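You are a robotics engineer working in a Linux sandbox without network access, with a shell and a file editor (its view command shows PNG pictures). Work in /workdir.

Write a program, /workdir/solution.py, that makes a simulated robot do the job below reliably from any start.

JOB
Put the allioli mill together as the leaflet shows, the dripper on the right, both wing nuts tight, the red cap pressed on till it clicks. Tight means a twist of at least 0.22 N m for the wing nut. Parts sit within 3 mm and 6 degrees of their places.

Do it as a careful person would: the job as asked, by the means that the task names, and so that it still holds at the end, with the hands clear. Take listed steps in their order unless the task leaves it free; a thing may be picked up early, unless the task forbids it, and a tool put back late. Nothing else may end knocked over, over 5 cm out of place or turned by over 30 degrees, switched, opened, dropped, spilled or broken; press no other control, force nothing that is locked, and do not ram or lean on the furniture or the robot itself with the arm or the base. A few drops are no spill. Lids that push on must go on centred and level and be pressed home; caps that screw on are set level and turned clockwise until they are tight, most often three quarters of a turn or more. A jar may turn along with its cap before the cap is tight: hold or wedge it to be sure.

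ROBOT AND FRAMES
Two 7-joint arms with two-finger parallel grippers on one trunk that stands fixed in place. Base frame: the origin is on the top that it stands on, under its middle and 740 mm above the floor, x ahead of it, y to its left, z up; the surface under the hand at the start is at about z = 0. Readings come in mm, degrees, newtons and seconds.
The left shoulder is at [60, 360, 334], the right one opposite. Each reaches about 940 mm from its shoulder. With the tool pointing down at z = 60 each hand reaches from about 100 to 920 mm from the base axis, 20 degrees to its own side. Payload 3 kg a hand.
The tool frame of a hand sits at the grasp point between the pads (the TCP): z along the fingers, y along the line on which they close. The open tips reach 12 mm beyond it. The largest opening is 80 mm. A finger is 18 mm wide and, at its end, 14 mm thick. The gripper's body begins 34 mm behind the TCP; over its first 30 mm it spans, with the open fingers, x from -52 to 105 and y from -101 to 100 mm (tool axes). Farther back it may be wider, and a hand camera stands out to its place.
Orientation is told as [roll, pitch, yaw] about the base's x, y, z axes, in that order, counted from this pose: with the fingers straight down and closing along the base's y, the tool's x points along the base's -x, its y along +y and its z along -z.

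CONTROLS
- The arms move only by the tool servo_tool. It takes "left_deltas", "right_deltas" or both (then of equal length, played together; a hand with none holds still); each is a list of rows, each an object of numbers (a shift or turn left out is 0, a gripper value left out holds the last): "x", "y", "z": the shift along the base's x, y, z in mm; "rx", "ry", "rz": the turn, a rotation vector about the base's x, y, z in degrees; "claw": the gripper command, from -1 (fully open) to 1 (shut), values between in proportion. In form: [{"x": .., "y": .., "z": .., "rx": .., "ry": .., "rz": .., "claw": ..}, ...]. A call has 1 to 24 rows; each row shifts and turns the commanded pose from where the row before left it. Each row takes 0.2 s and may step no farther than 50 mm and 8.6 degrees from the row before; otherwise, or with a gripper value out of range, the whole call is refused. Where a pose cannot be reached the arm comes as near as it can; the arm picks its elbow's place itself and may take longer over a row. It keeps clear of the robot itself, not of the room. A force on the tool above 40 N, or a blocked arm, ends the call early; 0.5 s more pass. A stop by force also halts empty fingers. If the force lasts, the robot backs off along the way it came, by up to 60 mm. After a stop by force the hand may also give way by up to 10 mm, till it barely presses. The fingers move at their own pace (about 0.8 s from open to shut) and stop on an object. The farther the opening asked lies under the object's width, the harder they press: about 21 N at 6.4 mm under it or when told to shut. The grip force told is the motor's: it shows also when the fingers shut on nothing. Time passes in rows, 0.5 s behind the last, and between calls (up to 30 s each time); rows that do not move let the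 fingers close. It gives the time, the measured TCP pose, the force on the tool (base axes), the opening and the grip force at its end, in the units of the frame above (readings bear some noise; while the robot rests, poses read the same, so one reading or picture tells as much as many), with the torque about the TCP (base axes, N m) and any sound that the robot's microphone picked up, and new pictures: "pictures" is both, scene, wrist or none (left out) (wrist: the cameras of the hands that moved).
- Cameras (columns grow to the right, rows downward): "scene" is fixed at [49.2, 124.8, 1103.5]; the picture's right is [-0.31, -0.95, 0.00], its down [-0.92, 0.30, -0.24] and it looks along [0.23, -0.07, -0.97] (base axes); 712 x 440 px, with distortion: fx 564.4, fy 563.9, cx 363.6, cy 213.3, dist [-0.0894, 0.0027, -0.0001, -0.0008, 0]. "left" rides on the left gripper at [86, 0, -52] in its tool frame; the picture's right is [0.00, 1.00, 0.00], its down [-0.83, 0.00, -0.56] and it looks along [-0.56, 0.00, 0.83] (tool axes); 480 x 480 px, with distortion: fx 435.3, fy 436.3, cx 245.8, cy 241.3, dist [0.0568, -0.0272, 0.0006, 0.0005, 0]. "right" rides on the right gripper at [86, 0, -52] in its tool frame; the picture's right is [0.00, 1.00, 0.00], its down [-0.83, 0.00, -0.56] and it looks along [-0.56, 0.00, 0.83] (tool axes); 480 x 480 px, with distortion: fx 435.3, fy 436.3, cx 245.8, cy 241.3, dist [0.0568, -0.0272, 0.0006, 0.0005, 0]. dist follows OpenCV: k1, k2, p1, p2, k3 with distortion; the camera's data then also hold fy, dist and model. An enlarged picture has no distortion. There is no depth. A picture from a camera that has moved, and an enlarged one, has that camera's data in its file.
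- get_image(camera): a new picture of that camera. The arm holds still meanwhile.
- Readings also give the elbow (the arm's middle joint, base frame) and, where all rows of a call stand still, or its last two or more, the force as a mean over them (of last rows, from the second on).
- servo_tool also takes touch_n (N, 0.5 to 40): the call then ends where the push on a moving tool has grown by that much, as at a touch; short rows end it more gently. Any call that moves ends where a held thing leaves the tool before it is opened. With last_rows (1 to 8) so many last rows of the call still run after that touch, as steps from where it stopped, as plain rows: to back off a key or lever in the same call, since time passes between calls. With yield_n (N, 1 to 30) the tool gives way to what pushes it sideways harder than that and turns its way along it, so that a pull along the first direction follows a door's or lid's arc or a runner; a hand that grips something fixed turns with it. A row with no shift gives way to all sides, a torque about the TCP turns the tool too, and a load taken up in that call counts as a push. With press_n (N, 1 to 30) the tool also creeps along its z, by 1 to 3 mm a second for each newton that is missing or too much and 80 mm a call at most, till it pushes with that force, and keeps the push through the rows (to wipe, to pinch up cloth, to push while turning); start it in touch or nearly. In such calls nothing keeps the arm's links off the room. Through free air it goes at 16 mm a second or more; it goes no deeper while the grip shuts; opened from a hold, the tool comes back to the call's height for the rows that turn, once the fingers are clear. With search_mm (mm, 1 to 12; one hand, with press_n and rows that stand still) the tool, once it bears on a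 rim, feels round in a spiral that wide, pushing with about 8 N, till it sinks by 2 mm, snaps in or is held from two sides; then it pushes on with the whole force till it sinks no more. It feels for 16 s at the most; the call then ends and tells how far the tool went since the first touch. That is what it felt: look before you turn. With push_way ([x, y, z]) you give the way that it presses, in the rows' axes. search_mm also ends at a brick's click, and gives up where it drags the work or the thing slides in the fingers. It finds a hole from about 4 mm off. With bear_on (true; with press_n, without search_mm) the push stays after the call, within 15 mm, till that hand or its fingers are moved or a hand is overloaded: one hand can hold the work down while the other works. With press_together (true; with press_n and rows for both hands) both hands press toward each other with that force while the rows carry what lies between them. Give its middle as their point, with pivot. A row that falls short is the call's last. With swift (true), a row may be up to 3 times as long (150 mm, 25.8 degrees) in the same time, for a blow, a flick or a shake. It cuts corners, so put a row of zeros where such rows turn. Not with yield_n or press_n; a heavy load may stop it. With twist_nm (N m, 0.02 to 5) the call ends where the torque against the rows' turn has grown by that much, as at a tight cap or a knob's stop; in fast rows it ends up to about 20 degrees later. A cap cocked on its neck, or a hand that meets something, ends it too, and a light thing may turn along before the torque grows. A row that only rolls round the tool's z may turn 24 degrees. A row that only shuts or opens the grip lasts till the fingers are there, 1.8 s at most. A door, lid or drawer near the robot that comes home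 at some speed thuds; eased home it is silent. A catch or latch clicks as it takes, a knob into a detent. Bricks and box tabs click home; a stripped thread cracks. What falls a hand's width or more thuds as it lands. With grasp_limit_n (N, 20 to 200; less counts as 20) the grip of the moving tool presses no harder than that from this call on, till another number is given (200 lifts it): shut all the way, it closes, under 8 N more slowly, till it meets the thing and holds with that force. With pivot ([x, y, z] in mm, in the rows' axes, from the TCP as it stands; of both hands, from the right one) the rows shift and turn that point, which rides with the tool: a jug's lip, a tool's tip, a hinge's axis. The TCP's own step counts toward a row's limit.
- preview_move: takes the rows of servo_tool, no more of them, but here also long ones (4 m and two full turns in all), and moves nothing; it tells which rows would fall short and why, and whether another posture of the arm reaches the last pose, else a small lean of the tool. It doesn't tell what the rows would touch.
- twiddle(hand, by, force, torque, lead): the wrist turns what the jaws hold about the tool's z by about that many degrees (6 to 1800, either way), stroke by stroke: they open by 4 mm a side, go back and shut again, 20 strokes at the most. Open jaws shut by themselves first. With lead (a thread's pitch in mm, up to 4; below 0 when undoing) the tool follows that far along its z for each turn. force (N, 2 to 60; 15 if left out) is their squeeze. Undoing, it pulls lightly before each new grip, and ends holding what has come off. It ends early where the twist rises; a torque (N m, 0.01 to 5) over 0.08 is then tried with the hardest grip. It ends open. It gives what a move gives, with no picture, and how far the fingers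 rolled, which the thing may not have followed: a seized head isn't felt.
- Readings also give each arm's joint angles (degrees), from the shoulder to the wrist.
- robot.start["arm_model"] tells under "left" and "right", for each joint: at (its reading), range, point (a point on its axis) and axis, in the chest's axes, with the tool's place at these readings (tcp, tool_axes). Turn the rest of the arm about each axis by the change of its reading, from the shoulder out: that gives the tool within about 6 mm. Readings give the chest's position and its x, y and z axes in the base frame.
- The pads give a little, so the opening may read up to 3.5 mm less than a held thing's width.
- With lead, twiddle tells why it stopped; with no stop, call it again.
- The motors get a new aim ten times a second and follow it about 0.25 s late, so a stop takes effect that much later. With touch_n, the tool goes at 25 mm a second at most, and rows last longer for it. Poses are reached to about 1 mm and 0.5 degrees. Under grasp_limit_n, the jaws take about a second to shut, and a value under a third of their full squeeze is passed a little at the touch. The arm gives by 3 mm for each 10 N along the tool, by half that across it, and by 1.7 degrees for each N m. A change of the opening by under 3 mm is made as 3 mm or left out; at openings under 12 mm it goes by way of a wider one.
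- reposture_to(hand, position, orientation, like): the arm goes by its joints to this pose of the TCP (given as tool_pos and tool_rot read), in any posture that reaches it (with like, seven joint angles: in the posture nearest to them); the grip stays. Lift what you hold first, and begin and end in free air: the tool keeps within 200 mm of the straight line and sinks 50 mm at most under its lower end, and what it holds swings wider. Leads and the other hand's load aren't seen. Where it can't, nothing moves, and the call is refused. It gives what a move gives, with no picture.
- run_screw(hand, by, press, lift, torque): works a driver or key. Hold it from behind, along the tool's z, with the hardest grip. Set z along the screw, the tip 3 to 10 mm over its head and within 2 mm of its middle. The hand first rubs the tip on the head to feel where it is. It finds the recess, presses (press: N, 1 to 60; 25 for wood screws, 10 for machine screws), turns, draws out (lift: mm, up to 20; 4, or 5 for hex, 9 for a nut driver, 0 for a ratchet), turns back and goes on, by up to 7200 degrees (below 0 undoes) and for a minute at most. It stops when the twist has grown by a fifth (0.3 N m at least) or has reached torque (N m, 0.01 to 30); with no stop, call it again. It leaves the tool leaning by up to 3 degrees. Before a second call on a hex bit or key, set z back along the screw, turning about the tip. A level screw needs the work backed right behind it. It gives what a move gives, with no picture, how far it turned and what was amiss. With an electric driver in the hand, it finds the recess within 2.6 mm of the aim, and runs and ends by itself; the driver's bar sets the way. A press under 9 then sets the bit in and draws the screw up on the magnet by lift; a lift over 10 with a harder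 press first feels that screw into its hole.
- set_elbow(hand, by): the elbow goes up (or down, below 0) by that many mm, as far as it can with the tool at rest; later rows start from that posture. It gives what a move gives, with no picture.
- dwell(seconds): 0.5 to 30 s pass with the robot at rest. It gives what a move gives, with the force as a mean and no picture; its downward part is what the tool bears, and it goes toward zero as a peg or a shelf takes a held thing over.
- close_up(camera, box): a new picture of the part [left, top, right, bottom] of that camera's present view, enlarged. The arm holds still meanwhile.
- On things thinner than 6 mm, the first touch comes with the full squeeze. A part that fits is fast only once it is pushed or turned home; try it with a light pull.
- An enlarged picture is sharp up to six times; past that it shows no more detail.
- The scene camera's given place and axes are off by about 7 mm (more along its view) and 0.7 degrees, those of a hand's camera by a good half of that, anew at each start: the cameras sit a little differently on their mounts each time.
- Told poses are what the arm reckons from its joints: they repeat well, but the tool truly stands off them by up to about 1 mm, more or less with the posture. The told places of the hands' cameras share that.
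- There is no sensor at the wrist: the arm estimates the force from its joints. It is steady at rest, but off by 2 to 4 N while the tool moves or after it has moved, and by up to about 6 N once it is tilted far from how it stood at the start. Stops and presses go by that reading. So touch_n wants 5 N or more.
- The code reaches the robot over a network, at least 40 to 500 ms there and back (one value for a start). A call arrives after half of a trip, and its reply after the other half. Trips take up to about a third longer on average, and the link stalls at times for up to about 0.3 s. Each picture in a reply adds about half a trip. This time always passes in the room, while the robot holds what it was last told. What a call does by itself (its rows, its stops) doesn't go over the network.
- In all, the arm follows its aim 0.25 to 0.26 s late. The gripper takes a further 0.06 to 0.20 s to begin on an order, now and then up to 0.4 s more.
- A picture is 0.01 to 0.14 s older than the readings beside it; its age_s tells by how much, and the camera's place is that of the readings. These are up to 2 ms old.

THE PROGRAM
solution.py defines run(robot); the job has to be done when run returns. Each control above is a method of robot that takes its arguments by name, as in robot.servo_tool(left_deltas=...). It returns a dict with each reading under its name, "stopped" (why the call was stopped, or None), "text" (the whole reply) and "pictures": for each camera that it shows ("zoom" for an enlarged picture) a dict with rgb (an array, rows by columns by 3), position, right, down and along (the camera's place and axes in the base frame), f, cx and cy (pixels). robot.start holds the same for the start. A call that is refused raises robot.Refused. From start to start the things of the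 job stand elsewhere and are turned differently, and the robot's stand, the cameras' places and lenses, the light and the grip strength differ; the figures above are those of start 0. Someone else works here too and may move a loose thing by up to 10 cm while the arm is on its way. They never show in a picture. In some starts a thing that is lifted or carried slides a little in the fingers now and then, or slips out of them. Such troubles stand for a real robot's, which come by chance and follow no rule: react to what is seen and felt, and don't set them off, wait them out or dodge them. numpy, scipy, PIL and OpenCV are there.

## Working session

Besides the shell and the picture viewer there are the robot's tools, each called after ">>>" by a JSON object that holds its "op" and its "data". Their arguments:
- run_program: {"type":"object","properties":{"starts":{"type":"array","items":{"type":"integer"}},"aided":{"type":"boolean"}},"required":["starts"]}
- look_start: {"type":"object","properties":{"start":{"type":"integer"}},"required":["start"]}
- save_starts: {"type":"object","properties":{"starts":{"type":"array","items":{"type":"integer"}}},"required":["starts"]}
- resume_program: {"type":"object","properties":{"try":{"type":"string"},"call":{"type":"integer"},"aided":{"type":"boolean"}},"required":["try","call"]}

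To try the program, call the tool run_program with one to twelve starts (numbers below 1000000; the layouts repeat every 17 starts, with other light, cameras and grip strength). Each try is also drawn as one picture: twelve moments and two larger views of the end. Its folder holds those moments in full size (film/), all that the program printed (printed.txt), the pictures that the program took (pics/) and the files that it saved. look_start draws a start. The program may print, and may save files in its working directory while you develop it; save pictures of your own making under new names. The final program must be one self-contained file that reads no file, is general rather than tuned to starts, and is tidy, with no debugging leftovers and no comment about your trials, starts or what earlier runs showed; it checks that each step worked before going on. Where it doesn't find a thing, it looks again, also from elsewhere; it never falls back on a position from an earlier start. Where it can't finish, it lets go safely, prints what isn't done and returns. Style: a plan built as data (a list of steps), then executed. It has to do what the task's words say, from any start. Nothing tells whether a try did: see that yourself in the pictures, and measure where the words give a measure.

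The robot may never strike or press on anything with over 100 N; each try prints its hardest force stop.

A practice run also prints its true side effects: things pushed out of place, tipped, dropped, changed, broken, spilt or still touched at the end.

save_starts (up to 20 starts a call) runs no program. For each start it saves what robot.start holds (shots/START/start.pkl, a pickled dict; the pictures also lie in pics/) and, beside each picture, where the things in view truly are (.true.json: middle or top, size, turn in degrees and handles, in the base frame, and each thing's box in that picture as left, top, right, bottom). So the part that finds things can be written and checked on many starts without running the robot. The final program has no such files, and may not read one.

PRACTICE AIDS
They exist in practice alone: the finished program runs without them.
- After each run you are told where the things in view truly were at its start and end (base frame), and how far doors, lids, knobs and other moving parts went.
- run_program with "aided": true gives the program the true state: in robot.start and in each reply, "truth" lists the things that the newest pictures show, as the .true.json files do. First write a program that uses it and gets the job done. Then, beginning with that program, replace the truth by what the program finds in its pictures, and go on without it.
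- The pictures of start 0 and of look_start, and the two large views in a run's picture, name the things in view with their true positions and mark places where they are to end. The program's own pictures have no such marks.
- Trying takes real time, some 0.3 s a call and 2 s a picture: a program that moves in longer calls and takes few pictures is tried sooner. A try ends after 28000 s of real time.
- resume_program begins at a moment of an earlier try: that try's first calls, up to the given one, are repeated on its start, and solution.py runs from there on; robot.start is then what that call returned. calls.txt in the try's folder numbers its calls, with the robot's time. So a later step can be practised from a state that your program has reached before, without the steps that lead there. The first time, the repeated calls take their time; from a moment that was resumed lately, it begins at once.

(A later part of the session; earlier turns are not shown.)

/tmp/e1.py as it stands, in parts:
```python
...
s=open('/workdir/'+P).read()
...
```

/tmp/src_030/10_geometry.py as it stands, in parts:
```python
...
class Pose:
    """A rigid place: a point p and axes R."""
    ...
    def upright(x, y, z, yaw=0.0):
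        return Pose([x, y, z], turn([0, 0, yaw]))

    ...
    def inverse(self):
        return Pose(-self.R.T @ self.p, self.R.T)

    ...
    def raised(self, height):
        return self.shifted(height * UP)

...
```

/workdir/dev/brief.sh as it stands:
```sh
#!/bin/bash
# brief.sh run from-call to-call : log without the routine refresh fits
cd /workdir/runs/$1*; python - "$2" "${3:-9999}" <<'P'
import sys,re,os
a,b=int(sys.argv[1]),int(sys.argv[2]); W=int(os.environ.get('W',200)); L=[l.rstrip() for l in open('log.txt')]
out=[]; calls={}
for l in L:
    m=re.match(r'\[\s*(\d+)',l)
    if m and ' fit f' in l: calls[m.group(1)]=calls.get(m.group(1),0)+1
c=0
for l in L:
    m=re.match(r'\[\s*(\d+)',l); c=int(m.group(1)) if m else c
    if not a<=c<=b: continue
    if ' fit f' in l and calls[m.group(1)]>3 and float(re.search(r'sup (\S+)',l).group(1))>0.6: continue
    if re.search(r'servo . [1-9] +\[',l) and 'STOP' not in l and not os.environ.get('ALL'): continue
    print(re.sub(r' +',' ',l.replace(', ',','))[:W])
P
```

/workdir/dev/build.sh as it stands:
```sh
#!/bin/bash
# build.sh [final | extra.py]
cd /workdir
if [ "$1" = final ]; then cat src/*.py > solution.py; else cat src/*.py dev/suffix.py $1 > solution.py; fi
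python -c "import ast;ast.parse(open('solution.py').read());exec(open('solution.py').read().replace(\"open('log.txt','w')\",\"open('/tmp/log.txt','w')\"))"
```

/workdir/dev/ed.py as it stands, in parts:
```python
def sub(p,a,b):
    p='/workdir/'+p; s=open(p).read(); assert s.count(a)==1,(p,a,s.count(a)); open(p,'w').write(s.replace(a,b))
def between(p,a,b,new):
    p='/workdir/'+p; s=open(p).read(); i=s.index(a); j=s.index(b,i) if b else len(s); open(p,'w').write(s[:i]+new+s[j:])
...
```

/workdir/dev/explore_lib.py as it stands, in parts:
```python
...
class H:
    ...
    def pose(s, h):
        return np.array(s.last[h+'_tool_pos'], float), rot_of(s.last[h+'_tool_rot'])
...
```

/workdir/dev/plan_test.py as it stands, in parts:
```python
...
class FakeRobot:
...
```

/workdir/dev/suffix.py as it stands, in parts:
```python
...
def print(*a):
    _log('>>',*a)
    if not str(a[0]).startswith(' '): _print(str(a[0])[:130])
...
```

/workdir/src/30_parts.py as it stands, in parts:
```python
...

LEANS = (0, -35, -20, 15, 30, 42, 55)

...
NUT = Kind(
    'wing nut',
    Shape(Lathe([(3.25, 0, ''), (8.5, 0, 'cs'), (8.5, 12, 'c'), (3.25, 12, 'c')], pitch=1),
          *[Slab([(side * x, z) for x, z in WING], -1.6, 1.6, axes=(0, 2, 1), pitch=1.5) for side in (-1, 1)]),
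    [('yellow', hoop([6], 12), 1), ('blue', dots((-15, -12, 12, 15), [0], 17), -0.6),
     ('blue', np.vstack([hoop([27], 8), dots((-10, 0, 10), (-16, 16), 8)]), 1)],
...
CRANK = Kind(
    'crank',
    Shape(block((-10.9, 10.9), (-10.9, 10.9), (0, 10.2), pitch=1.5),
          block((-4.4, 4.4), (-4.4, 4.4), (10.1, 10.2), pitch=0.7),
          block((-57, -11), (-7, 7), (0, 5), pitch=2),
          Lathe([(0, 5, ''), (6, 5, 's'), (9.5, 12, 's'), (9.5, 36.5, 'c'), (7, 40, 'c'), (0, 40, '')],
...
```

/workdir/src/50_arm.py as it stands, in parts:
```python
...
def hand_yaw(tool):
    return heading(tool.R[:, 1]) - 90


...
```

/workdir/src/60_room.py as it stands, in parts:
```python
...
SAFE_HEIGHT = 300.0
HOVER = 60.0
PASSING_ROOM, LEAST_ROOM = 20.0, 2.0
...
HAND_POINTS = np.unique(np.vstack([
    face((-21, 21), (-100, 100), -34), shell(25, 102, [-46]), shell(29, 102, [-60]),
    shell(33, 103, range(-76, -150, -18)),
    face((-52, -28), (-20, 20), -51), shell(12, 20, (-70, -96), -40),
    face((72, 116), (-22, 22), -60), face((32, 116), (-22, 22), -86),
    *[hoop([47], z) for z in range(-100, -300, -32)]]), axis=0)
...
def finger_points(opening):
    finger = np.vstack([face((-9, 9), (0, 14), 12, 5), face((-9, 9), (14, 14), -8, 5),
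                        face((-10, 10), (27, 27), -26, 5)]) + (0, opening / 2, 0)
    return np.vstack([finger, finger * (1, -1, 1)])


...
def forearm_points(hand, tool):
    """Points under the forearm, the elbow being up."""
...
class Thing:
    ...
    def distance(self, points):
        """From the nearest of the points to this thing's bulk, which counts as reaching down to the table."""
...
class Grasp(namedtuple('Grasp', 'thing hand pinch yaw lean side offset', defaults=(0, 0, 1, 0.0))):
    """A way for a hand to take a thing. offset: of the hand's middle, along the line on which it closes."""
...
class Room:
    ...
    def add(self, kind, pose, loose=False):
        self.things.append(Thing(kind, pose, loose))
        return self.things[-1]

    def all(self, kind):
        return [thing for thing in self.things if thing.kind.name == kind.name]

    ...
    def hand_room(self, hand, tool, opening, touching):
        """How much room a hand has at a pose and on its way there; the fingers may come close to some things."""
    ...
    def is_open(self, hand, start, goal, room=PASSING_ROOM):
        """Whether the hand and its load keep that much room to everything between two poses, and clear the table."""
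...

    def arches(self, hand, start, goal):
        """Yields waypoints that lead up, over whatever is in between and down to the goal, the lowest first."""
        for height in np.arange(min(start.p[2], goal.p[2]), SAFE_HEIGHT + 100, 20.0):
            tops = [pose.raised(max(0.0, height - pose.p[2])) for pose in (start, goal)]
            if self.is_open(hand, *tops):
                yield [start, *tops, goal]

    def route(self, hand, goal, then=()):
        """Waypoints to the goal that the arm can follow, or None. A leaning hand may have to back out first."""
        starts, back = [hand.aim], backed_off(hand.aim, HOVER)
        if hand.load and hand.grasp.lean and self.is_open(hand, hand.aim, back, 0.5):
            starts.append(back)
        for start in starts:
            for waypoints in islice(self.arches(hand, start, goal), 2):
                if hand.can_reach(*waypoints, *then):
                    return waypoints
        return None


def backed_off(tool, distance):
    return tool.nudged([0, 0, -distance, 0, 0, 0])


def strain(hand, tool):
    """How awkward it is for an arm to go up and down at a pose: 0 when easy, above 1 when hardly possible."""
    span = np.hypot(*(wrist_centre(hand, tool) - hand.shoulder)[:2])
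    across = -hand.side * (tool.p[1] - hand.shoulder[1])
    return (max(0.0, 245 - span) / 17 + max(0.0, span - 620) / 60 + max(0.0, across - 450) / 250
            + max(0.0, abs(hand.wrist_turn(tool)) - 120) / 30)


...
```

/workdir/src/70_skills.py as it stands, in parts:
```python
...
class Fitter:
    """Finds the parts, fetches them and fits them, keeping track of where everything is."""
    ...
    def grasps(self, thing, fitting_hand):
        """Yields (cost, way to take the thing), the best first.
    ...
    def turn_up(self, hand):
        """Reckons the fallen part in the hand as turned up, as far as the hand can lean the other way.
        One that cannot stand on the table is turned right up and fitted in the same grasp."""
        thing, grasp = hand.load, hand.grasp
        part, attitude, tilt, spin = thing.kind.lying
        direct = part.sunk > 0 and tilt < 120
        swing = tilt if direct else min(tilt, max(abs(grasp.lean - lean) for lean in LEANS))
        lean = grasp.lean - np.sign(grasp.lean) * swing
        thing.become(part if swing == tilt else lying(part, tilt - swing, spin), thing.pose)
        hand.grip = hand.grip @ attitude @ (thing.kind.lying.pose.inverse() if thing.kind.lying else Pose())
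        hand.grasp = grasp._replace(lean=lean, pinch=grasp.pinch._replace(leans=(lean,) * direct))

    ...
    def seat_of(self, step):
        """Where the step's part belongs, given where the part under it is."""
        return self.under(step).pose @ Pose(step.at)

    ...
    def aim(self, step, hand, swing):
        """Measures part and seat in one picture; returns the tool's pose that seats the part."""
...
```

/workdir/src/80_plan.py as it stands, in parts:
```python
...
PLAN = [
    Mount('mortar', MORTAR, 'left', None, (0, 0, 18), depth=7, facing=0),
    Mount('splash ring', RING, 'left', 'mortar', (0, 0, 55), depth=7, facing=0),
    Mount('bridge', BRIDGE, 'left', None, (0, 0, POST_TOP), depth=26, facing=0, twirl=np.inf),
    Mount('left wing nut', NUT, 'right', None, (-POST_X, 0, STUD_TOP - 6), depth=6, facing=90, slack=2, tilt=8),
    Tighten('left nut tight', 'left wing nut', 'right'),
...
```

```bash
cd /workdir && W=260 dev/brief.sh 033_start129 359 416; cat dev/plan_test.py; cat dev/lib.py
```

```text
[359 508] DROPPED crank at [210.7,-233.7,196.5]
[359 508] >> crank: test drop
[359 508] RECOVER; last text: []
[360 510] TRUTH []
[362 512] servo r 10 [381.0,-300.5,409.5] [0.1,34.0,0.2] F [-1.9,-3.7,-1.5] Mz -0.23 op 0.0 [8,-19,0,125,4,107,7]
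[363 512] fit f165 HOLDER p [407.5,-322.7,0.0] yaw -95.6 tilt 0.0 d [-0.0,-0.0,0.0] [0.0,0.0,0.4] sup 0.96 n 290
[363 512] fit f166 CAP p [340.3,-192.4,0.0] yaw 0.0 tilt 0.0 d [0.1,-0.4,0.0] [0.0,0.0,0.0] sup 0.81 n 151
[363 512] identify i167 crank (None,[166.9,-281.3,0.0],-117,0,0.86) 8s true [([176.0,-261.0,20.0],0.0,-115.0,0)]
[364 512] identify i168 crank (None,[167.0,-281.0,0.0],-116,0,0.84) 9s true [([176.0,-261.0,20.0],0.0,-115.0,0)]
[367 535] servo r 12 [216.4,-209.0,74.7] [0.2,42.0,44.9] F [-0.8,-5.5,0.1] Mz -0.11 op 35.2 [26,6,18,160,-3,56,2]
[367 535] approach ('crank','right',None,'pinch',1,'yaw',45,'lean',42,'open',35,'room 13.7 strain 0.00') 2.8s
[368 535] fit f169 CRANK p [166.4,-282.1,0.0] yaw -115.7 tilt 0.0 d [1.2,-0.0,0.0] [0.0,0.0,0.1] sup 0.92 n 364
[369 536] servo r 5 {'touch_n': 8.0} [207.1,-219.7,59.5] [0.2,41.9,45.3] F [-2.7,-3.9,1.1] Mz -0.05 op 35.2
[370 539] servo r 8 {'touch_n': 8.0} [187.6,-237.4,30.3] [0.2,41.9,45.4] F [-1.8,-4.8,1.2] Mz -0.13 op 35.2
[371 539] fit f170 CRANK p [166.6,-282.1,0.0] yaw -115.4 tilt 0.0 d [-0.0,0.2,0.0] [0.0,0.0,0.3] sup 0.88 n 361
[375 549] servo r 24 [241.8,227.6,221.5] [-0.2,42.3,14.9] F [-2.4,-4.4,-0.8] Mz -0.24 op 18.0 [44,38,25,86,18,87,48]
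[377 553] servo r 8 {'touch_n': 6.0} [242.1,228.1,30.2] [-0.1,42.2,15.0] F [-4.8,-4.1,2.4] Mz -0.16 op 18.0
[382 562] servo r 18 [380.7,-299.1,409.5] [0.2,33.9,-0.1] F [-3.2,-2.6,-0.3] Mz -0.16 op 34.8 [9,-19,-1,125,4,107,8]
[383 562] fit f171 HOLDER p [407.7,-322.7,0.0] yaw -95.9 tilt 0.0 d [-0.0,0.2,0.0] [0.0,0.0,-0.3] sup 0.97 n 290
[383 562] fit f172 CAP p [340.4,-192.6,0.0] yaw 0.0 tilt 0.0 d [0.0,-0.1,0.0] [0.0,0.0,0.0] sup 0.77 n 151
[386 569] servo r 21 [243.9,228.0,87.7] [0.0,0.0,134.9] F [-1.1,-0.9,-1.8] Mz -0.13 op 34.8 [47,36,26,111,-24,39,-46]
[386 569] approach ('crank','right',None,'pinch',1,'yaw',-225,'lean',0,'open',35,'room 22.0 strain 0.55') 2.1s
[387 569] fit f173 CRANK p [200.8,200.5,0.0] yaw -145.0 tilt 0.0 d [0.5,-0.4,0.0] [0.0,0.0,0.5] sup 0.89 n 397
[388 571] servo r 4 {'touch_n': 8.0} [240.1,229.0,67.9] [0.0,0.0,134.8] F [-1.0,-1.7,-2.7] Mz 0.03 op 34.8
[389 573] servo r 8 {'touch_n': 8.0} [240.1,229.1,27.7] [0.1,0.0,134.9] F [-0.8,-2.2,-1.2] Mz 0.09 op 34.8
[390 573] fit f174 CRANK p [200.3,200.4,0.0] yaw -144.8 tilt 0.0 d [0.5,-0.2,0.0] [0.0,0.0,0.1] sup 0.68 n 295
[395 583] servo r 11 [216.1,224.0,42.8] [0.2,-0.1,-165.3] F [-0.9,-2.2,-2.4] Mz 0.08 op 18.0 [40,44,35,111,-40,38,-94]
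[396 585] servo r 8 {'touch_n': 6.0} [215.6,223.8,28.3] [0.2,-0.1,-164.8] F [0.3,-1.7,-1.6] Mz 0.02 op 18.0
[401 594] servo r 24 [360.9,-236.1,374.7] [0.0,29.7,23.4] F [-2.1,-3.1,0.6] Mz -0.15 op 35.2 [3,-22,18,132,4,99,-6]
[403 595] fit f175 HOLDER p [407.7,-322.4,0.0] yaw -95.9 tilt 0.0 d [-0.2,0.0,0.0] [0.0,0.0,-0.0] sup 0.97 n 290
[403 595] fit f176 CAP p [340.3,-192.0,0.0] yaw 0.0 tilt 0.0 d [-0.0,0.6,0.0] [0.0,0.0,0.0] sup 0.80 n 151
[406 601] servo r 17 [220.5,175.5,74.7] [0.1,-0.1,95.0] F [0.0,-0.3,-0.3] Mz 0.16 op 38.0 [38,32,34,123,-32,33,0]
[406 601] approach ('crank','right',None,'pinch',0,'yaw',-265,'lean',0,'open',38,'room 20.2 strain 0.34') 1.7s
[407 601] fit f177 CRANK p [222.1,176.7,0.0] yaw -84.6 tilt 0.0 d [-1.1,0.8,0.0] [0.0,0.0,0.2] sup 0.86 n 360
[408 603] servo r 5 {'touch_n': 8.0} [221.9,176.6,54.7] [0.1,-0.1,95.4] F [-1.2,-1.0,-1.2] Mz 0.11 op 38.0
[409 606] servo r 9 {'touch_n': 8.0} [221.9,177.0,14.0] [0.1,-0.1,95.4] F [-1.3,-0.8,-1.4] Mz 0.1 op 38.0 [42,41,28,120,-39,29,4]
[410 606] fit f178 CRANK p [222.1,176.8,0.0] yaw -84.4 tilt 0.0 d [-0.1,-0.1,0.0] [0.0,0.0,0.3] sup 0.89 n 221
[412 608] >> crank: the seat of the crank is out of reach
[412 608] RECOVER; last text: []
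[414 611] servo r 3 {'touch_n': 15.0} [222.6,176.8,38.0] [-0.2,0.0,95.4] F [-2.1,-0.6,-2.0] Mz 0.01 op 21.6
[414 611] TRUTH []
[414 611] >> crank: the seat of the crank is out of reach
[414 611] RECOVER; last text: []
[416 613] servo r 4 {'touch_n': 15.0} [222.4,176.3,49.7] [-0.2,0.0,95.4] F [-0.6,-2.2,-2.8] Mz -0.04 op 21.6
[416 613] TRUTH []
[416 613] >> crank: the seat of the crank is out of reach
[416 613] RECOVER; last text: []
exec(open('/workdir/dev/lib.py').read())
import json
class FakeRobot:
    Refused=KeyError
    def __init__(s,n): s.start=pickle.load(open(f'/workdir/shots/{n}/start.pkl','rb'))
def layout(n):
    th={}
    for f in glob.glob(f'/workdir/shots/{n}/pics/*.true.json'):
        for t in json.load(open(f))['things']: th[(t['name'],tuple(t['centre']))]=t
    F=Fitter(FakeRobot(n)); F.base=F.room.add(BASE,Pose.upright(300,100 if n in(0,11) else 0,0,-90))
    for t in th.values():
        k=BRIDGE_REST if t['name']=='bridge rest' else TRUE[t['name']]; F.room.add(k,true_pose(t),bool(k.pinches))
    return F
def desc(F,th,h):
    c,g=next(F.grasps(th,h),(None,None))
    if not g: return 99,'NONE'
    return c,'%s%s%d/%d%s(%.1f r%.0f)'%('' if serves(g,h) else '*',g.hand.name[0],th.kind.pinches.index(g.pinch),g.lean,'R' if g.offset else '',c,F.room.hand_room(g.hand,g.tool,g.opening,[th]+F.room.all(BRIDGE_REST)))
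if __name__=='__main__':
  for n in map(int,sys.argv[1:]) if sys.argv[1:] else range(17):
    F=layout(n); F0=layout(n); out=[]
    for step in PLAN:
        if type(step) is not Mount: continue
        c=[t for t in F.room.all(step.kind) if t.loose]
        if not c: continue
        th=c[0]; h=F.hands[step.hand]; c,d=desc(F,th,h)
        if c>2 and step.hand=='right':
            c0,d0=desc(F0,F0.room.things[F.room.things.index(th)],F0.hands[step.hand])
            if c0<c-0.5: d+='<early '+d0+'>'
        if c>1.2 or 'early' in d: out.append(step.kind.name.split()[-1][:4]+':'+d)
        under=F.fitted[step.onto] if step.onto in F.fitted else F.base
        th.pose=Pose(under.pose(step.at),F.base.pose.R); th.loose=False; F.fitted[step.name]=th
    print(n,' '.join(out))
import glob, pickle, time, sys
for _f in sorted(glob.glob('/workdir/src/*.py')): exec(compile(open(_f).read(),_f,'exec'))
def loadview(f, mount=np.zeros(6), hand=None):
    r=pickle.load(open(f,'rb')); k,pic=list(r['pictures'].items())[0]; hand=hand or k; st=r['state']
    tool=Pose(st[hand+'_tool_pos'],Rotation.from_euler('xyz',st[hand+'_tool_rot'],degrees=True).as_matrix()@TOOL_DOWN)
    v=View(pic,mount,finger_places(tool,st[hand+'_opening'])); v.truth=r.get('truth'); v.tool=tool
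    return v
def overlay(view, items, scale=2, crop=None, blockers=()):
    im=cv2.resize(view.rgb.astype(np.uint8),None,fx=scale,fy=scale,interpolation=cv2.INTER_CUBIC)
    for shape,pose,*rest in items:
        s=Sight(view,shape,lambda c:view.camera.inverse()@pose,blockers,rest[0] if rest else -1); _,px,_=s.trace(None)
        for u in px: cv2.circle(im,tuple(np.round(((u+0.5)*scale-0.5)*4).astype(int)),4,(255,0,255),-1,cv2.LINE_AA,2)
    return np.ascontiguousarray(im[::-1,::-1])
def sheet(ims,cols=3,size=480,out='/tmp/m.png'):
    rows=(len(ims)+cols-1)//cols; W=np.zeros((rows*size,min(cols,len(ims))*size,3),np.uint8)
    for j,im in enumerate(ims):
        s=size/max(im.shape[:2]); im=cv2.resize(np.ascontiguousarray(im),None,fx=s,fy=s,interpolation=cv2.INTER_AREA)[:size,:size]
        W[(j//cols)*size:(j//cols)*size+im.shape[0],(j%cols)*size:(j%cols)*size+im.shape[1]]=im
    cv2.imwrite(out,W[...,::-1])
TRUE={'small yellow mortar':MORTAR,'splash ring':RING,'mill bridge':BRIDGE,'amber oil dripper':DRIPPER,'dripper lid':LID,'beater':BEATER,'green crank':CRANK,'wing nut':NUT,'red hub cap':CAP,'allioli mill leaflet':LEAFLET,'beater holder':HOLDER}
def true_pose(th):
    p=Pose.upright(*th['centre'][:2],th['foot_top_z'][0],th['yaw'])
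    return p.nudged([23.9,0,0,0,0,0]) if th['name']=='green crank' else p
def rawview(raw,folder):
    f,pic,mount,p,Rm,op=raw; pic=dict(pic); pic['rgb']=cv2.imread(folder+'/'+f)[...,::-1]
    v=View(pic,mount,finger_places(Pose(p,Rm),op)); v.tool=Pose(p,Rm); v.opening=op; return v
def shape_of(n):
    v=globals()[n]; return v.shape if isinstance(v,Kind) else v
def loadfit(f):
    import os
    d=pickle.load(open(f,'rb')); fo=os.path.dirname(f) or '.'
    d['views']=[rawview(r,fo) for r in d['views']]; d['name']=d['shape']; d['shape']=shape_of(d['shape']); d['pose']=Pose(*d['pose'])
    d['blockers']=[(shape_of(n),Pose(p,Rm)) for n,p,Rm in d['blockers'] if n!='x']; d['about']=d['about'] and Pose(*d['about']); return d
def refit(d,**k):
    a=dict(views=d['views'],shape=d['shape'],pose=d['pose'],spread=d['spread'],blockers=d['blockers'],sunk=d['sunk'],about=d['about']); a.update(k); return fit(**a)
def truth_of(d,word): return [(t['centre'],t['yaw'],t['tilt'],t['foot_top_z']) for t in d['truth'] or [] if word in t['name']]
```

```bash
cd /workdir && cat > dev/state.py <<'E'
exec(open('/workdir/dev/plan_test.py').read().split("if __name__")[0])
def load_state(f):
    st=eval(open(f).read()); F=Fitter(FakeRobot(0)); F.room.things=[]
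    for k,p,d in st['things']: vars(F.room.add(globals()[k],Pose(*p))).update(d)
    F.base=F.room.things[st['base']]; F.fitted={k:F.room.things[i] for k,i in st['fitted'].items()}
    for n,d in st['hands'].items():
        h=F.hands[n]; h.mount=np.array(d['mount']); h.home,h.mill,h.aim,h.berth=[Pose(*d[k]) for k in('home','mill','aim','berth')]
    return F
def why(F,h,tool,opening,touching):
    for back in (0,25,HOVER):
        p=backed_off(tool,back)
        for nm,pts in (('hand',p(HAND_POINTS)),('fore',forearm_points(h,p)),('fing',p(finger_points(opening)))):
            print(back,nm,'zmin %.0f'%pts[:,2].min(),[(t.kind.name,round(t.distance(pts),1)) for t in F.room.things if t.distance(pts)<25])
E
cat > /tmp/t.py <<'E'
exec(open('/workdir/dev/state.py').read())
F=load_state('runs/033_start129/state_crank.txt'); h=F.hands['right']
step=[s for s in PLAN if s.name=='crank'][0]; cr=F.room.all(CRANK)[0]; cr.pose=Pose.upright(222,177,0,-84.4)
g=Grasp(cr,h,CRANK.pinches[0],180); h.grasp=g; h.load=cr; h.grip=g.tool.inverse()@cr.pose; h.aim=g.tool.raised(12); h.opening=21.4
tool=F.seat_of(step)@h.grip.inverse(); print(tool.p,hand_yaw(tool)); why(F,h,tool,38,[])
print(F.room.hand_room(h,tool,38,[cr,F.fitted['beater']]))
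print([ [np.round(p.p) for p in w] for w in islice(F.room.arches(h,h.aim,tool.raised(35)),2)])
for z in (300,350,390):
    a=Pose([222,177,z],h.aim.R); b=Pose([300,0,z],tool.R); print(z,F.room.is_open(h,a,b)); why(F,h,a,21,[])
E
python /tmp/t.py
```

```text
[301.45268007  -0.49881737 193.89610379] 89.87625765940649
0 hand zmin 228 []
0 fore zmin 337 []
0 fing zmin 182 [('beater', np.float64(10.2)), ('dripper lid', np.float64(22.5))]
25 hand zmin 253 []
25 fore zmin 362 []
25 fing zmin 207 [('beater', np.float64(17.1))]
60.0 hand zmin 288 []
60.0 fore zmin 397 []
60.0 fing zmin 242 []
25.0
[]
300 False
0 hand zmin 334 []
0 fore zmin 443 [('camera mast', np.float64(10.8))]
0 fing zmin 288 []
25 hand zmin 359 []
25 fore zmin 468 [('camera mast', np.float64(8.9))]
25 fing zmin 313 []
60.0 hand zmin 394 []
60.0 fore zmin 503 [('camera mast', np.float64(6.8))]
60.0 fing zmin 348 []
350 False
0 hand zmin 384 []
0 fore zmin 493 [('camera mast', np.float64(7.4))]
0 fing zmin 338 []
25 hand zmin 409 []
25 fore zmin 518 [('camera mast', np.float64(6.2))]
25 fing zmin 363 []
60.0 hand zmin 444 []
60.0 fore zmin 553 [('camera mast', np.float64(5.0))]
60.0 fing zmin 398 []
390 False
0 hand zmin 424 []
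0 fore zmin 533 [('camera mast', np.float64(5.6))]
0 fing zmin 378 []
25 hand zmin 449 []
25 fore zmin 558 [('camera mast', np.float64(4.9))]
25 fing zmin 403 []
60.0 hand zmin 484 []
60.0 fore zmin 593 [('camera mast', np.float64(4.3))]
60.0 fing zmin 438 []
```

```bash
cd /workdir && cat > /tmp/t.py <<'E'
exec(open('/workdir/dev/state.py').read())
F=load_state('runs/033_start127/state_right_wing_nut.txt'); h=F.hands['right']
nut=[t for t in F.room.all(NUT) if t.loose][0]; print(nut.pose.p,nut.pose.yaw)
print([(c,g[2:]) for c,g in islice(F.grasps(nut,h),3)])
for hand in F.hands.values():
  for pi,yaw in ((2,90),(2,-90),(0,0),(0,180)):
    for lean in (0,30):
        g=Grasp(nut,hand,NUT.pinches[pi],yaw,lean); print(hand.name,pi,round(hand_yaw(g.tool)),lean,'strain %.1f'%strain(hand,g.tool),'room %.1f'%F.room.hand_room(hand,g.tool,g.opening,[nut]))
g=Grasp(nut,h,NUT.pinches[2],90,30); why(F,h,g.tool,g.opening,[])
E
python /tmp/t.py; cat dev/ed.py
```

```text
[379.73514464 -76.08837566   0.        ] 80.8180746879109
[]
left 2 -189 0 strain 0.0 room -0.1
left 2 -189 30 strain 0.0 room -25.6
left 2 -9 0 strain 0.0 room -25.1
left 2 -9 30 strain 0.0 room -0.5
left 0 81 0 strain 2.0 room -25.9
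left 0 81 30 strain 2.0 room -39.5
left 0 -99 0 strain 0.0 room -25.9
left 0 -99 30 strain 0.0 room -23.8
right 2 -189 0 strain 0.0 room -0.1
right 2 -189 30 strain 0.0 room -25.6
right 2 -9 0 strain 0.0 room -25.1
right 2 -9 30 strain 0.0 room -0.5
right 0 81 0 strain 0.0 room -25.9
right 0 81 30 strain 0.0 room -39.5
right 0 -99 0 strain 1.8 room -25.9
right 0 -99 30 strain 1.8 room -23.8
0 hand zmin 36 [('base', np.float64(-6.5)), ('mortar', np.float64(-15.7)), ('splash ring', np.float64(-21.1)), ('bridge', np.float64(-25.6)), ('dripper lid', np.float64(13.9))]
0 fore zmin 94 [('base', np.float64(10.6)), ('mortar', np.float64(19.4)), ('splash ring', np.float64(5.8)), ('bridge', np.float64(-4.9)), ('wing nut', np.float64(0.6))]
0 fing zmin 3 [('base', np.float64(5.1)), ('mortar', np.float64(18.1)), ('splash ring', np.float64(19.1)), ('wing nut', np.float64(6.7))]
25 hand zmin 58 [('base', np.float64(-6.5)), ('mortar', np.float64(-13.2)), ('splash ring', np.float64(-22.0)), ('bridge', np.float64(-25.5))]
25 fore zmin 172 []
25 fing zmin 25 [('base', np.float64(8.9)), ('mortar', np.float64(5.8)), ('splash ring', np.float64(6.8)), ('wing nut', np.float64(10.8))]
60.0 hand zmin 88 [('base', np.float64(-5.7)), ('mortar', np.float64(8.0)), ('splash ring', np.float64(-10.2)), ('bridge', np.float64(-23.0))]
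60.0 fore zmin 194 []
60.0 fing zmin 55 [('mortar', np.float64(1.9)), ('splash ring', np.float64(-5.5)), ('bridge', np.float64(10.4))]
def sub(p,a,b):
    p='/workdir/'+p; s=open(p).read(); assert s.count(a)==1,(p,a,s.count(a)); open(p,'w').write(s.replace(a,b))
def between(p,a,b,new):
    p='/workdir/'+p; s=open(p).read(); i=s.index(a); j=s.index(b,i) if b else len(s); open(p,'w').write(s[:i]+new+s[j:])
G,S,P,V,A,R,K,L='src/10_geometry.py src/20_solids.py src/30_parts.py src/40_vision.py src/50_arm.py src/60_room.py src/70_skills.py src/80_plan.py'.split()
```

```bash
cd /workdir && python - <<'E'
exec(open('dev/ed.py').read())
between(R,"    def arches(","    def route(",'''    def arches(self, hand, start, goal):
        """Yields waypoints that lead up, over whatever is in between and down to the goal, the lowest first."""
        heights = np.arange(min(start.p[2], goal.p[2]), SAFE_HEIGHT + 100, 20.0)
        for height, room in [(height, PASSING_ROOM) for height in heights] + [(SAFE_HEIGHT + 40, LEAST_ROOM)]:
            tops = [pose.raised(max(0.0, height - pose.p[2])) for pose in (start, goal)]
            if self.is_open(hand, *tops, room):
                yield [start, *tops, goal]

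''')
sub(P,"LEANS = (0, -35, -20, 15, 30, 42, 55)","LEANS = (0, -35, -20, -10, 15, 30, 42, 55)\nLOW_LEANS = (-20, 42)  # as far as a hand can lean either way with its fingers on the table")
sub(K,"max(abs(grasp.lean - lean) for lean in LEANS))","max(abs(grasp.lean - lean) for lean in LOW_LEANS))")
E
cat > /tmp/t.py <<'E'
exec(open('/workdir/dev/state.py').read())
F=load_state('runs/033_start127/state_right_wing_nut.txt'); h=F.hands['right']
nut=[t for t in F.room.all(NUT) if t.loose][0]; print(nut.pose.p,nut.pose.yaw)
print([(c,g[2:]) for c,g in islice(F.grasps(nut,h),3)])
for lean in (-20,-10,-5):
  g=Grasp(nut,h,NUT.pinches[2],90,lean); why(F,h,g.tool,g.opening,[])
E
python /tmp/t.py; dev/build.sh
```

```text
[379.73514464 -76.08837566   0.        ] 80.8180746879109
[]
0 hand zmin 34 [('leaflet', np.float64(9.3)), ('mortar', np.float64(20.7)), ('splash ring', np.float64(21.6)), ('bridge', np.float64(20.2))]
0 fore zmin 174 []
0 fing zmin 3 [('base', np.float64(-2.5)), ('wing nut', np.float64(6.7))]
25 hand zmin 57 [('leaflet', np.float64(13.7))]
25 fore zmin 198 []
25 fing zmin 26 [('base', np.float64(17.5)), ('wing nut', np.float64(10.2))]
60.0 hand zmin 90 [('leaflet', np.float64(19.8))]
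60.0 fore zmin 230 []
60.0 fing zmin 59 []
0 hand zmin 46 [('leaflet', np.float64(24.0)), ('mortar', np.float64(11.8)), ('splash ring', np.float64(12.8)), ('bridge', np.float64(9.4))]
0 fore zmin 168 []
0 fing zmin 2 [('base', np.float64(-1.4)), ('wing nut', np.float64(6.7))]
25 hand zmin 70 [('mortar', np.float64(24.8)), ('splash ring', np.float64(21.2)), ('bridge', np.float64(13.7))]
25 fore zmin 193 []
25 fing zmin 27 [('base', np.float64(14.6)), ('wing nut', np.float64(9.4))]
60.0 hand zmin 105 [('bridge', np.float64(24.2))]
60.0 fore zmin 227 []
60.0 fing zmin 61 []
0 hand zmin 47 [('base', np.float64(21.6)), ('mortar', np.float64(8.1)), ('splash ring', np.float64(9.1)), ('bridge', np.float64(4.5))]
0 fore zmin 163 []
0 fing zmin 2 [('base', np.float64(-0.5)), ('wing nut', np.float64(6.7))]
25 hand zmin 72 [('base', np.float64(23.8)), ('mortar', np.float64(18.0)), ('splash ring', np.float64(15.7)), ('bridge', np.float64(6.6))]
25 fore zmin 188 []
25 fing zmin 27 [('base', np.float64(13.0)), ('wing nut', np.float64(8.9))]
60.0 hand zmin 107 [('bridge', np.float64(13.9))]
60.0 fore zmin 223 []
60.0 fing zmin 62 []
```

>>> {"op": "run_program", "data": {"starts": [127,128,129,130,131,133,134,135], "aided": true}}

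```text
start 127: the program ran to its end; ended at 700 s after 422 calls; force stops 0; side effects: none; picture: runs/034_start127/film.png
truly, at the start (base frame, mm): small yellow mortar middle [320.0, 205.0, 31.0], turned -103.0 degrees; splash ring middle [245.0, 347.0, 13.0], turned -91.0 degrees; mill bridge middle [435.0, 234.0, 21.0], turned -91.0 degrees; amber oil dripper middle [417.0, -241.0, 47.0], turned -95.0 degrees; dripper lid middle [330.0, -176.0, 12.0], turned -108.0 degrees; beater middle [410.0, -325.0, 97.0], turned -95.0 degrees; green crank middle [280.0, -377.0, 20.0], turned -99.0 degrees; wing nut middle [255.0, -190.0, 11.0], turned -77.0 degrees; wing nut middle [421.0, -157.0, 11.0], turned -54.0 degrees; red hub cap middle [284.0, -267.0, 9.0], turned -109.0 degrees; allioli mill leaflet middle [612.0, 41.0, 133.0], turned -94.0 degrees; bridge rest middle [435.0, 234.0, 7.0], turned -91.0 degrees; beater holder middle [413.0, -285.0, 49.0], turned -95.0 degrees
truly, at the end (base frame, mm): small yellow mortar middle [300.0, -1.0, 49.0], turned -117.0 degrees; splash ring middle [300.0, 0.0, 86.0], turned -138.0 degrees; mill bridge middle [300.0, 0.0, 113.0], turned -90.0 degrees; amber oil dripper middle [300.0, -35.0, 129.0], turned -66.0 degrees; dripper lid middle [300.0, -35.0, 164.0], turned -95.0 degrees; beater middle [300.0, 0.0, 119.0], turned -92.0 degrees; green crank middle [301.0, 25.0, 200.0], turned -92.0 degrees; wing nut middle [300.0, -85.0, 131.0], turned -37.0 degrees; wing nut middle [300.0, 85.0, 131.0], turned 141.0 degrees; red hub cap middle [300.0, 0.0, 200.0], turned -156.0 degrees
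The mill is put together.

start 128: the program ran to its end; ended at 817 s after 487 calls; force stops 0; side effects: none; picture: runs/034_start128/film.png
truly, at the start (base frame, mm): mill bridge middle [515.0, 276.0, 21.0], turned -57.0 degrees; amber oil dripper middle [402.0, -226.0, 47.0], turned -88.0 degrees; dripper lid middle [314.0, -263.0, 12.0], turned -92.0 degrees; beater middle [405.0, -311.0, 97.0], turned -88.0 degrees; green crank middle [315.0, -346.0, 20.0], turned -138.0 degrees; wing nut middle [237.0, -179.0, 11.0], turned -76.0 degrees; red hub cap middle [242.0, -339.0, 9.0], turned -80.0 degrees; bridge rest middle [515.0, 276.0, 7.0], turned -57.0 degrees; allioli mill leaflet middle [585.0, -91.0, 133.0], turned -82.0 degrees; beater holder middle [404.0, -271.0, 49.0], turned -88.0 degrees
truly, at the end (base frame, mm): small yellow mortar middle [300.0, 0.0, 49.0], turned -101.0 degrees; splash ring middle [301.0, -1.0, 86.0], turned -128.0 degrees; mill bridge middle [300.0, 1.0, 113.0], turned -90.0 degrees; amber oil dripper middle [299.0, -35.0, 129.0], turned -58.0 degrees; dripper lid middle [300.0, -34.0, 164.0], turned -92.0 degrees; beater middle [300.0, 1.0, 119.0], turned -90.0 degrees; green crank middle [300.0, 25.0, 200.0], turned -90.0 degrees; wing nut middle [300.0, -85.0, 131.0], turned 139.0 degrees; wing nut middle [300.0, 85.0, 131.0], turned -3.0 degrees; red hub cap middle [300.0, 1.0, 200.0], turned -171.0 degrees
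The mill is put together.

start 129: the program ran to its end; ended at 821 s after 479 calls; force stops 0; side effects: none; picture: runs/034_start129/film.png
truly, at the start (base frame, mm): small yellow mortar middle [241.0, 202.0, 31.0], turned -93.0 degrees; splash ring middle [381.0, 306.0, 13.0], turned -86.0 degrees; mill bridge middle [502.0, 280.0, 21.0], turned -81.0 degrees; amber oil dripper middle [411.0, -278.0, 47.0], turned -95.0 degrees; dripper lid middle [211.0, -174.0, 12.0], turned -89.0 degrees; beater middle [403.0, -363.0, 97.0], turned -95.0 degrees; green crank middle [195.0, -255.0, 20.0], turned -125.0 degrees; wing nut middle [139.0, -119.0, 11.0], turned -116.0 degrees; wing nut middle [287.0, -205.0, 11.0], turned -95.0 degrees; red hub cap middle [339.0, -193.0, 9.0], turned -127.0 degrees; beater holder middle [407.0, -323.0, 49.0], turned -95.0 degrees; bridge rest middle [502.0, 280.0, 7.0], turned -81.0 degrees; allioli mill leaflet middle [590.0, -54.0, 133.0], turned -88.0 degrees
truly, at the end (base frame, mm): small yellow mortar middle [300.0, 0.0, 49.0], turned -108.0 degrees; splash ring middle [300.0, 1.0, 86.0], turned -130.0 degrees; mill bridge middle [300.0, 0.0, 113.0], turned -90.0 degrees; amber oil dripper middle [301.0, -35.0, 129.0], turned -66.0 degrees; dripper lid middle [301.0, -34.0, 164.0], turned -166.0 degrees; beater middle [301.0, 0.0, 119.0], turned -89.0 degrees; green crank middle [301.0, 25.0, 200.0], turned -90.0 degrees; wing nut middle [300.0, -85.0, 131.0], turned 116.0 degrees; wing nut middle [300.0, 85.0, 131.0], turned 143.0 degrees; red hub cap middle [301.0, 0.0, 200.0], turned -112.0 degrees
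The mill is put together.

start 130: the program ran to its end; ended at 744 s after 443 calls; force stops 0; side effects: none; picture: runs/034_start130/film.png
truly, at the start (base frame, mm): small yellow mortar middle [298.0, 315.0, 31.0], turned -102.0 degrees; splash ring middle [211.0, 457.0, 13.0], turned -76.0 degrees; mill bridge middle [423.0, 352.0, 21.0], turned -84.0 degrees; amber oil dripper middle [411.0, -117.0, 47.0], turned -61.0 degrees; dripper lid middle [324.0, -187.0, 12.0], turned -104.0 degrees; beater middle [453.0, -192.0, 97.0], turned -61.0 degrees; green crank middle [185.0, -200.0, 20.0], turned -98.0 degrees; wing nut middle [140.0, 35.0, 11.0], turned -122.0 degrees; wing nut middle [254.0, -82.0, 11.0], turned -70.0 degrees; red hub cap middle [265.0, -167.0, 9.0], turned -121.0 degrees; allioli mill leaflet middle [599.0, 171.0, 133.0], turned -84.0 degrees; bridge rest middle [423.0, 352.0, 7.0], turned -84.0 degrees; beater holder middle [433.0, -157.0, 49.0], turned -61.0 degrees
truly, at the end (base frame, mm): small yellow mortar middle [300.0, 100.0, 49.0], turned -149.0 degrees; splash ring middle [301.0, 99.0, 86.0], turned 178.0 degrees; mill bridge middle [300.0, 101.0, 113.0], turned -90.0 degrees; amber oil dripper middle [300.0, 65.0, 129.0], turned -62.0 degrees; dripper lid middle [300.0, 66.0, 164.0], turned -60.0 degrees; beater middle [301.0, 101.0, 119.0], turned -92.0 degrees; green crank middle [302.0, 125.0, 200.0], turned -92.0 degrees; wing nut middle [300.0, 15.0, 131.0], turned -29.0 degrees; wing nut middle [300.0, 185.0, 131.0], turned 82.0 degrees; red hub cap middle [301.0, 101.0, 200.0], turned -92.0 degrees
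The mill is put together.

start 131: the program ran to its end; ended at 794 s after 466 calls; force stops 0; side effects: none; picture: runs/034_start131/film.png
truly, at the start (base frame, mm): small yellow mortar middle [302.0, 191.0, 31.0], turned -81.0 degrees; splash ring middle [265.0, 369.0, 13.0], turned -84.0 degrees; mill bridge middle [427.0, 306.0, 21.0], turned -97.0 degrees; amber oil dripper middle [422.0, -126.0, 47.0], turned -108.0 degrees; dripper lid middle [303.0, -293.0, 12.0], turned -111.0 degrees; beater middle [395.0, -207.0, 97.0], turned -108.0 degrees; green crank middle [420.0, -392.0, 20.0], turned -130.0 degrees; wing nut middle [249.0, -205.0, 11.0], turned -107.0 degrees; wing nut middle [291.0, -174.0, 11.0], turned -86.0 degrees; red hub cap middle [144.0, -192.0, 9.0], turned -56.0 degrees; allioli mill leaflet middle [607.0, 83.0, 133.0], turned -91.0 degrees; beater holder middle [407.0, -169.0, 49.0], turned -108.0 degrees; bridge rest middle [427.0, 306.0, 7.0], turned -97.0 degrees
truly, at the end (base frame, mm): small yellow mortar middle [300.0, 0.0, 49.0], turned -96.0 degrees; splash ring middle [300.0, 0.0, 86.0], turned -158.0 degrees; mill bridge middle [300.0, 1.0, 113.0], turned -90.0 degrees; amber oil dripper middle [300.0, -35.0, 129.0], turned -124.0 degrees; dripper lid middle [300.0, -34.0, 164.0], turned -112.0 degrees; beater middle [300.0, 1.0, 119.0], turned -89.0 degrees; green crank middle [299.0, 25.0, 200.0], turned -89.0 degrees; wing nut middle [300.0, 85.0, 131.0], turned -40.0 degrees; wing nut middle [300.0, -85.0, 131.0], turned 119.0 degrees; red hub cap middle [300.0, 1.0, 200.0], turned -10.0 degrees
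The mill is put together.

start 133: the program ran to its end; ended at 721 s after 441 calls; force stops 0; side effects: none; picture: runs/034_start133/film.png
truly, at the start (base frame, mm): small yellow mortar middle [239.0, 215.0, 31.0], turned -60.0 degrees; splash ring middle [270.0, 377.0, 13.0], turned -113.0 degrees; mill bridge middle [430.0, 276.0, 21.0], turned -98.0 degrees; amber oil dripper middle [499.0, -231.0, 47.0], turned -91.0 degrees; dripper lid middle [325.0, -261.0, 12.0], turned -121.0 degrees; beater middle [498.0, -316.0, 97.0], turned -91.0 degrees; green crank middle [267.0, -397.0, 20.0], turned -118.0 degrees; wing nut middle [427.0, -159.0, 11.0], turned -48.0 degrees; red hub cap middle [382.0, -216.0, 9.0], turned -102.0 degrees; beater holder middle [498.0, -276.0, 49.0], turned -91.0 degrees; allioli mill leaflet middle [588.0, 59.0, 133.0], turned -89.0 degrees; bridge rest middle [430.0, 276.0, 7.0], turned -98.0 degrees
truly, at the end (base frame, mm): small yellow mortar middle [300.0, 1.0, 49.0], turned 46.0 degrees; splash ring middle [300.0, 1.0, 86.0], turned 169.0 degrees; mill bridge middle [300.0, 1.0, 113.0], turned -90.0 degrees; amber oil dripper middle [300.0, -35.0, 129.0], turned -61.0 degrees; dripper lid middle [300.0, -35.0, 164.0], turned -91.0 degrees; beater middle [299.0, 1.0, 119.0], turned -89.0 degrees; green crank middle [299.0, 25.0, 200.0], turned -89.0 degrees; wing nut middle [300.0, -85.0, 131.0], turned -63.0 degrees; wing nut middle [300.0, 85.0, 131.0], turned -63.0 degrees; red hub cap middle [299.0, 1.0, 200.0], turned -86.0 degrees
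The mill is put together.

start 134: the program ran to its end; ended at 788 s after 490 calls; force stops 0; side effects: none; picture: runs/034_start134/film.png
truly, at the start (base frame, mm): small yellow mortar middle [310.0, 227.0, 31.0], turned -79.0 degrees; splash ring middle [329.0, 385.0, 13.0], turned -78.0 degrees; mill bridge middle [532.0, 235.0, 21.0], turned -101.0 degrees; amber oil dripper middle [418.0, -242.0, 47.0], turned -98.0 degrees; dripper lid middle [255.0, -192.0, 12.0], turned -56.0 degrees; beater middle [406.0, -326.0, 97.0], turned -98.0 degrees; green crank middle [221.0, -398.0, 20.0], turned -89.0 degrees; wing nut middle [132.0, -134.0, 11.0], turned -119.0 degrees; wing nut middle [418.0, -66.0, 11.0], turned -100.0 degrees; red hub cap middle [336.0, -243.0, 9.0], turned -79.0 degrees; allioli mill leaflet middle [605.0, -108.0, 133.0], turned -95.0 degrees; beater holder middle [412.0, -286.0, 49.0], turned -98.0 degrees; bridge rest middle [532.0, 235.0, 7.0], turned -101.0 degrees
truly, at the end (base frame, mm): small yellow mortar middle [301.0, 0.0, 49.0], turned -23.0 degrees; splash ring middle [302.0, 0.0, 86.0], turned -139.0 degrees; mill bridge middle [301.0, 0.0, 113.0], turned -90.0 degrees; amber oil dripper middle [301.0, -35.0, 129.0], turned -69.0 degrees; dripper lid middle [301.0, -35.0, 164.0], turned -161.0 degrees; beater middle [301.0, 0.0, 119.0], turned -90.0 degrees; green crank middle [302.0, 24.0, 200.0], turned -90.0 degrees; wing nut middle [300.0, -85.0, 131.0], turned -29.0 degrees; wing nut middle [300.0, 85.0, 131.0], turned 52.0 degrees; red hub cap middle [301.0, 0.0, 200.0], turned -126.0 degrees
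The mill is put together.

start 135: the program ran to its end; ended at 537 s after 340 calls; force stops 0; side effects: am nut0 is still touched; picture: runs/034_start135/film.png
truly, at the start (base frame, mm): small yellow mortar middle [203.0, 169.0, 31.0], turned -79.0 degrees; splash ring middle [292.0, 329.0, 13.0], turned -74.0 degrees; mill bridge middle [441.0, 206.0, 21.0], turned -96.0 degrees; amber oil dripper middle [462.0, -165.0, 47.0], turned -113.0 degrees; dripper lid middle [335.0, -295.0, 12.0], turned -58.0 degrees; beater middle [429.0, -243.0, 97.0], turned -113.0 degrees; green crank middle [413.0, -384.0, 20.0], turned -91.0 degrees; wing nut middle [236.0, -179.0, 11.0], turned -67.0 degrees; wing nut middle [338.0, -176.0, 11.0], turned -60.0 degrees; red hub cap middle [285.0, -203.0, 9.0], turned -68.0 degrees; allioli mill leaflet middle [626.0, 51.0, 133.0], turned -89.0 degrees; bridge rest middle [441.0, 206.0, 7.0], turned -96.0 degrees; beater holder middle [444.0, -206.0, 49.0], turned -113.0 degrees
truly, at the end (base frame, mm): small yellow mortar middle [300.0, 0.0, 49.0], turned -156.0 degrees; splash ring middle [301.0, -1.0, 86.0], turned -119.0 degrees; mill bridge middle [300.0, 0.0, 113.0], turned -90.0 degrees; amber oil dripper middle [462.0, -165.0, 47.0], turned -113.0 degrees; dripper lid middle [335.0, -295.0, 12.0], turned -58.0 degrees; beater middle [429.0, -243.0, 97.0], turned -113.0 degrees; green crank middle [413.0, -384.0, 20.0], turned -91.0 degrees; wing nut middle [333.0, -515.0, 443.0], turned 145.0 degrees; wing nut middle [300.0, 85.0, 131.0], turned -33.0 degrees; red hub cap middle [285.0, -203.0, 9.0], turned -68.0 degrees
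right wing nut: the left hand was stopped: stopped in row 5 (left hand): the held thing left the tool; the commanded pose is now t
right wing nut: the wing nut is not between the fingers
right wing nut: the wing nut is not between the fingers
right wing nut: the wing nut is not between the fingers
right wing nut: the wing nut is not between the fingers
right wing nut: the wing nut is not between the fingers
right wing nut: the wing nut is not between the fingers
gave up at the step "right wing nut"
Not done: right wing nut, right nut tight, beater, dripper, dripper lid, crank, red cap, crank to the left
```

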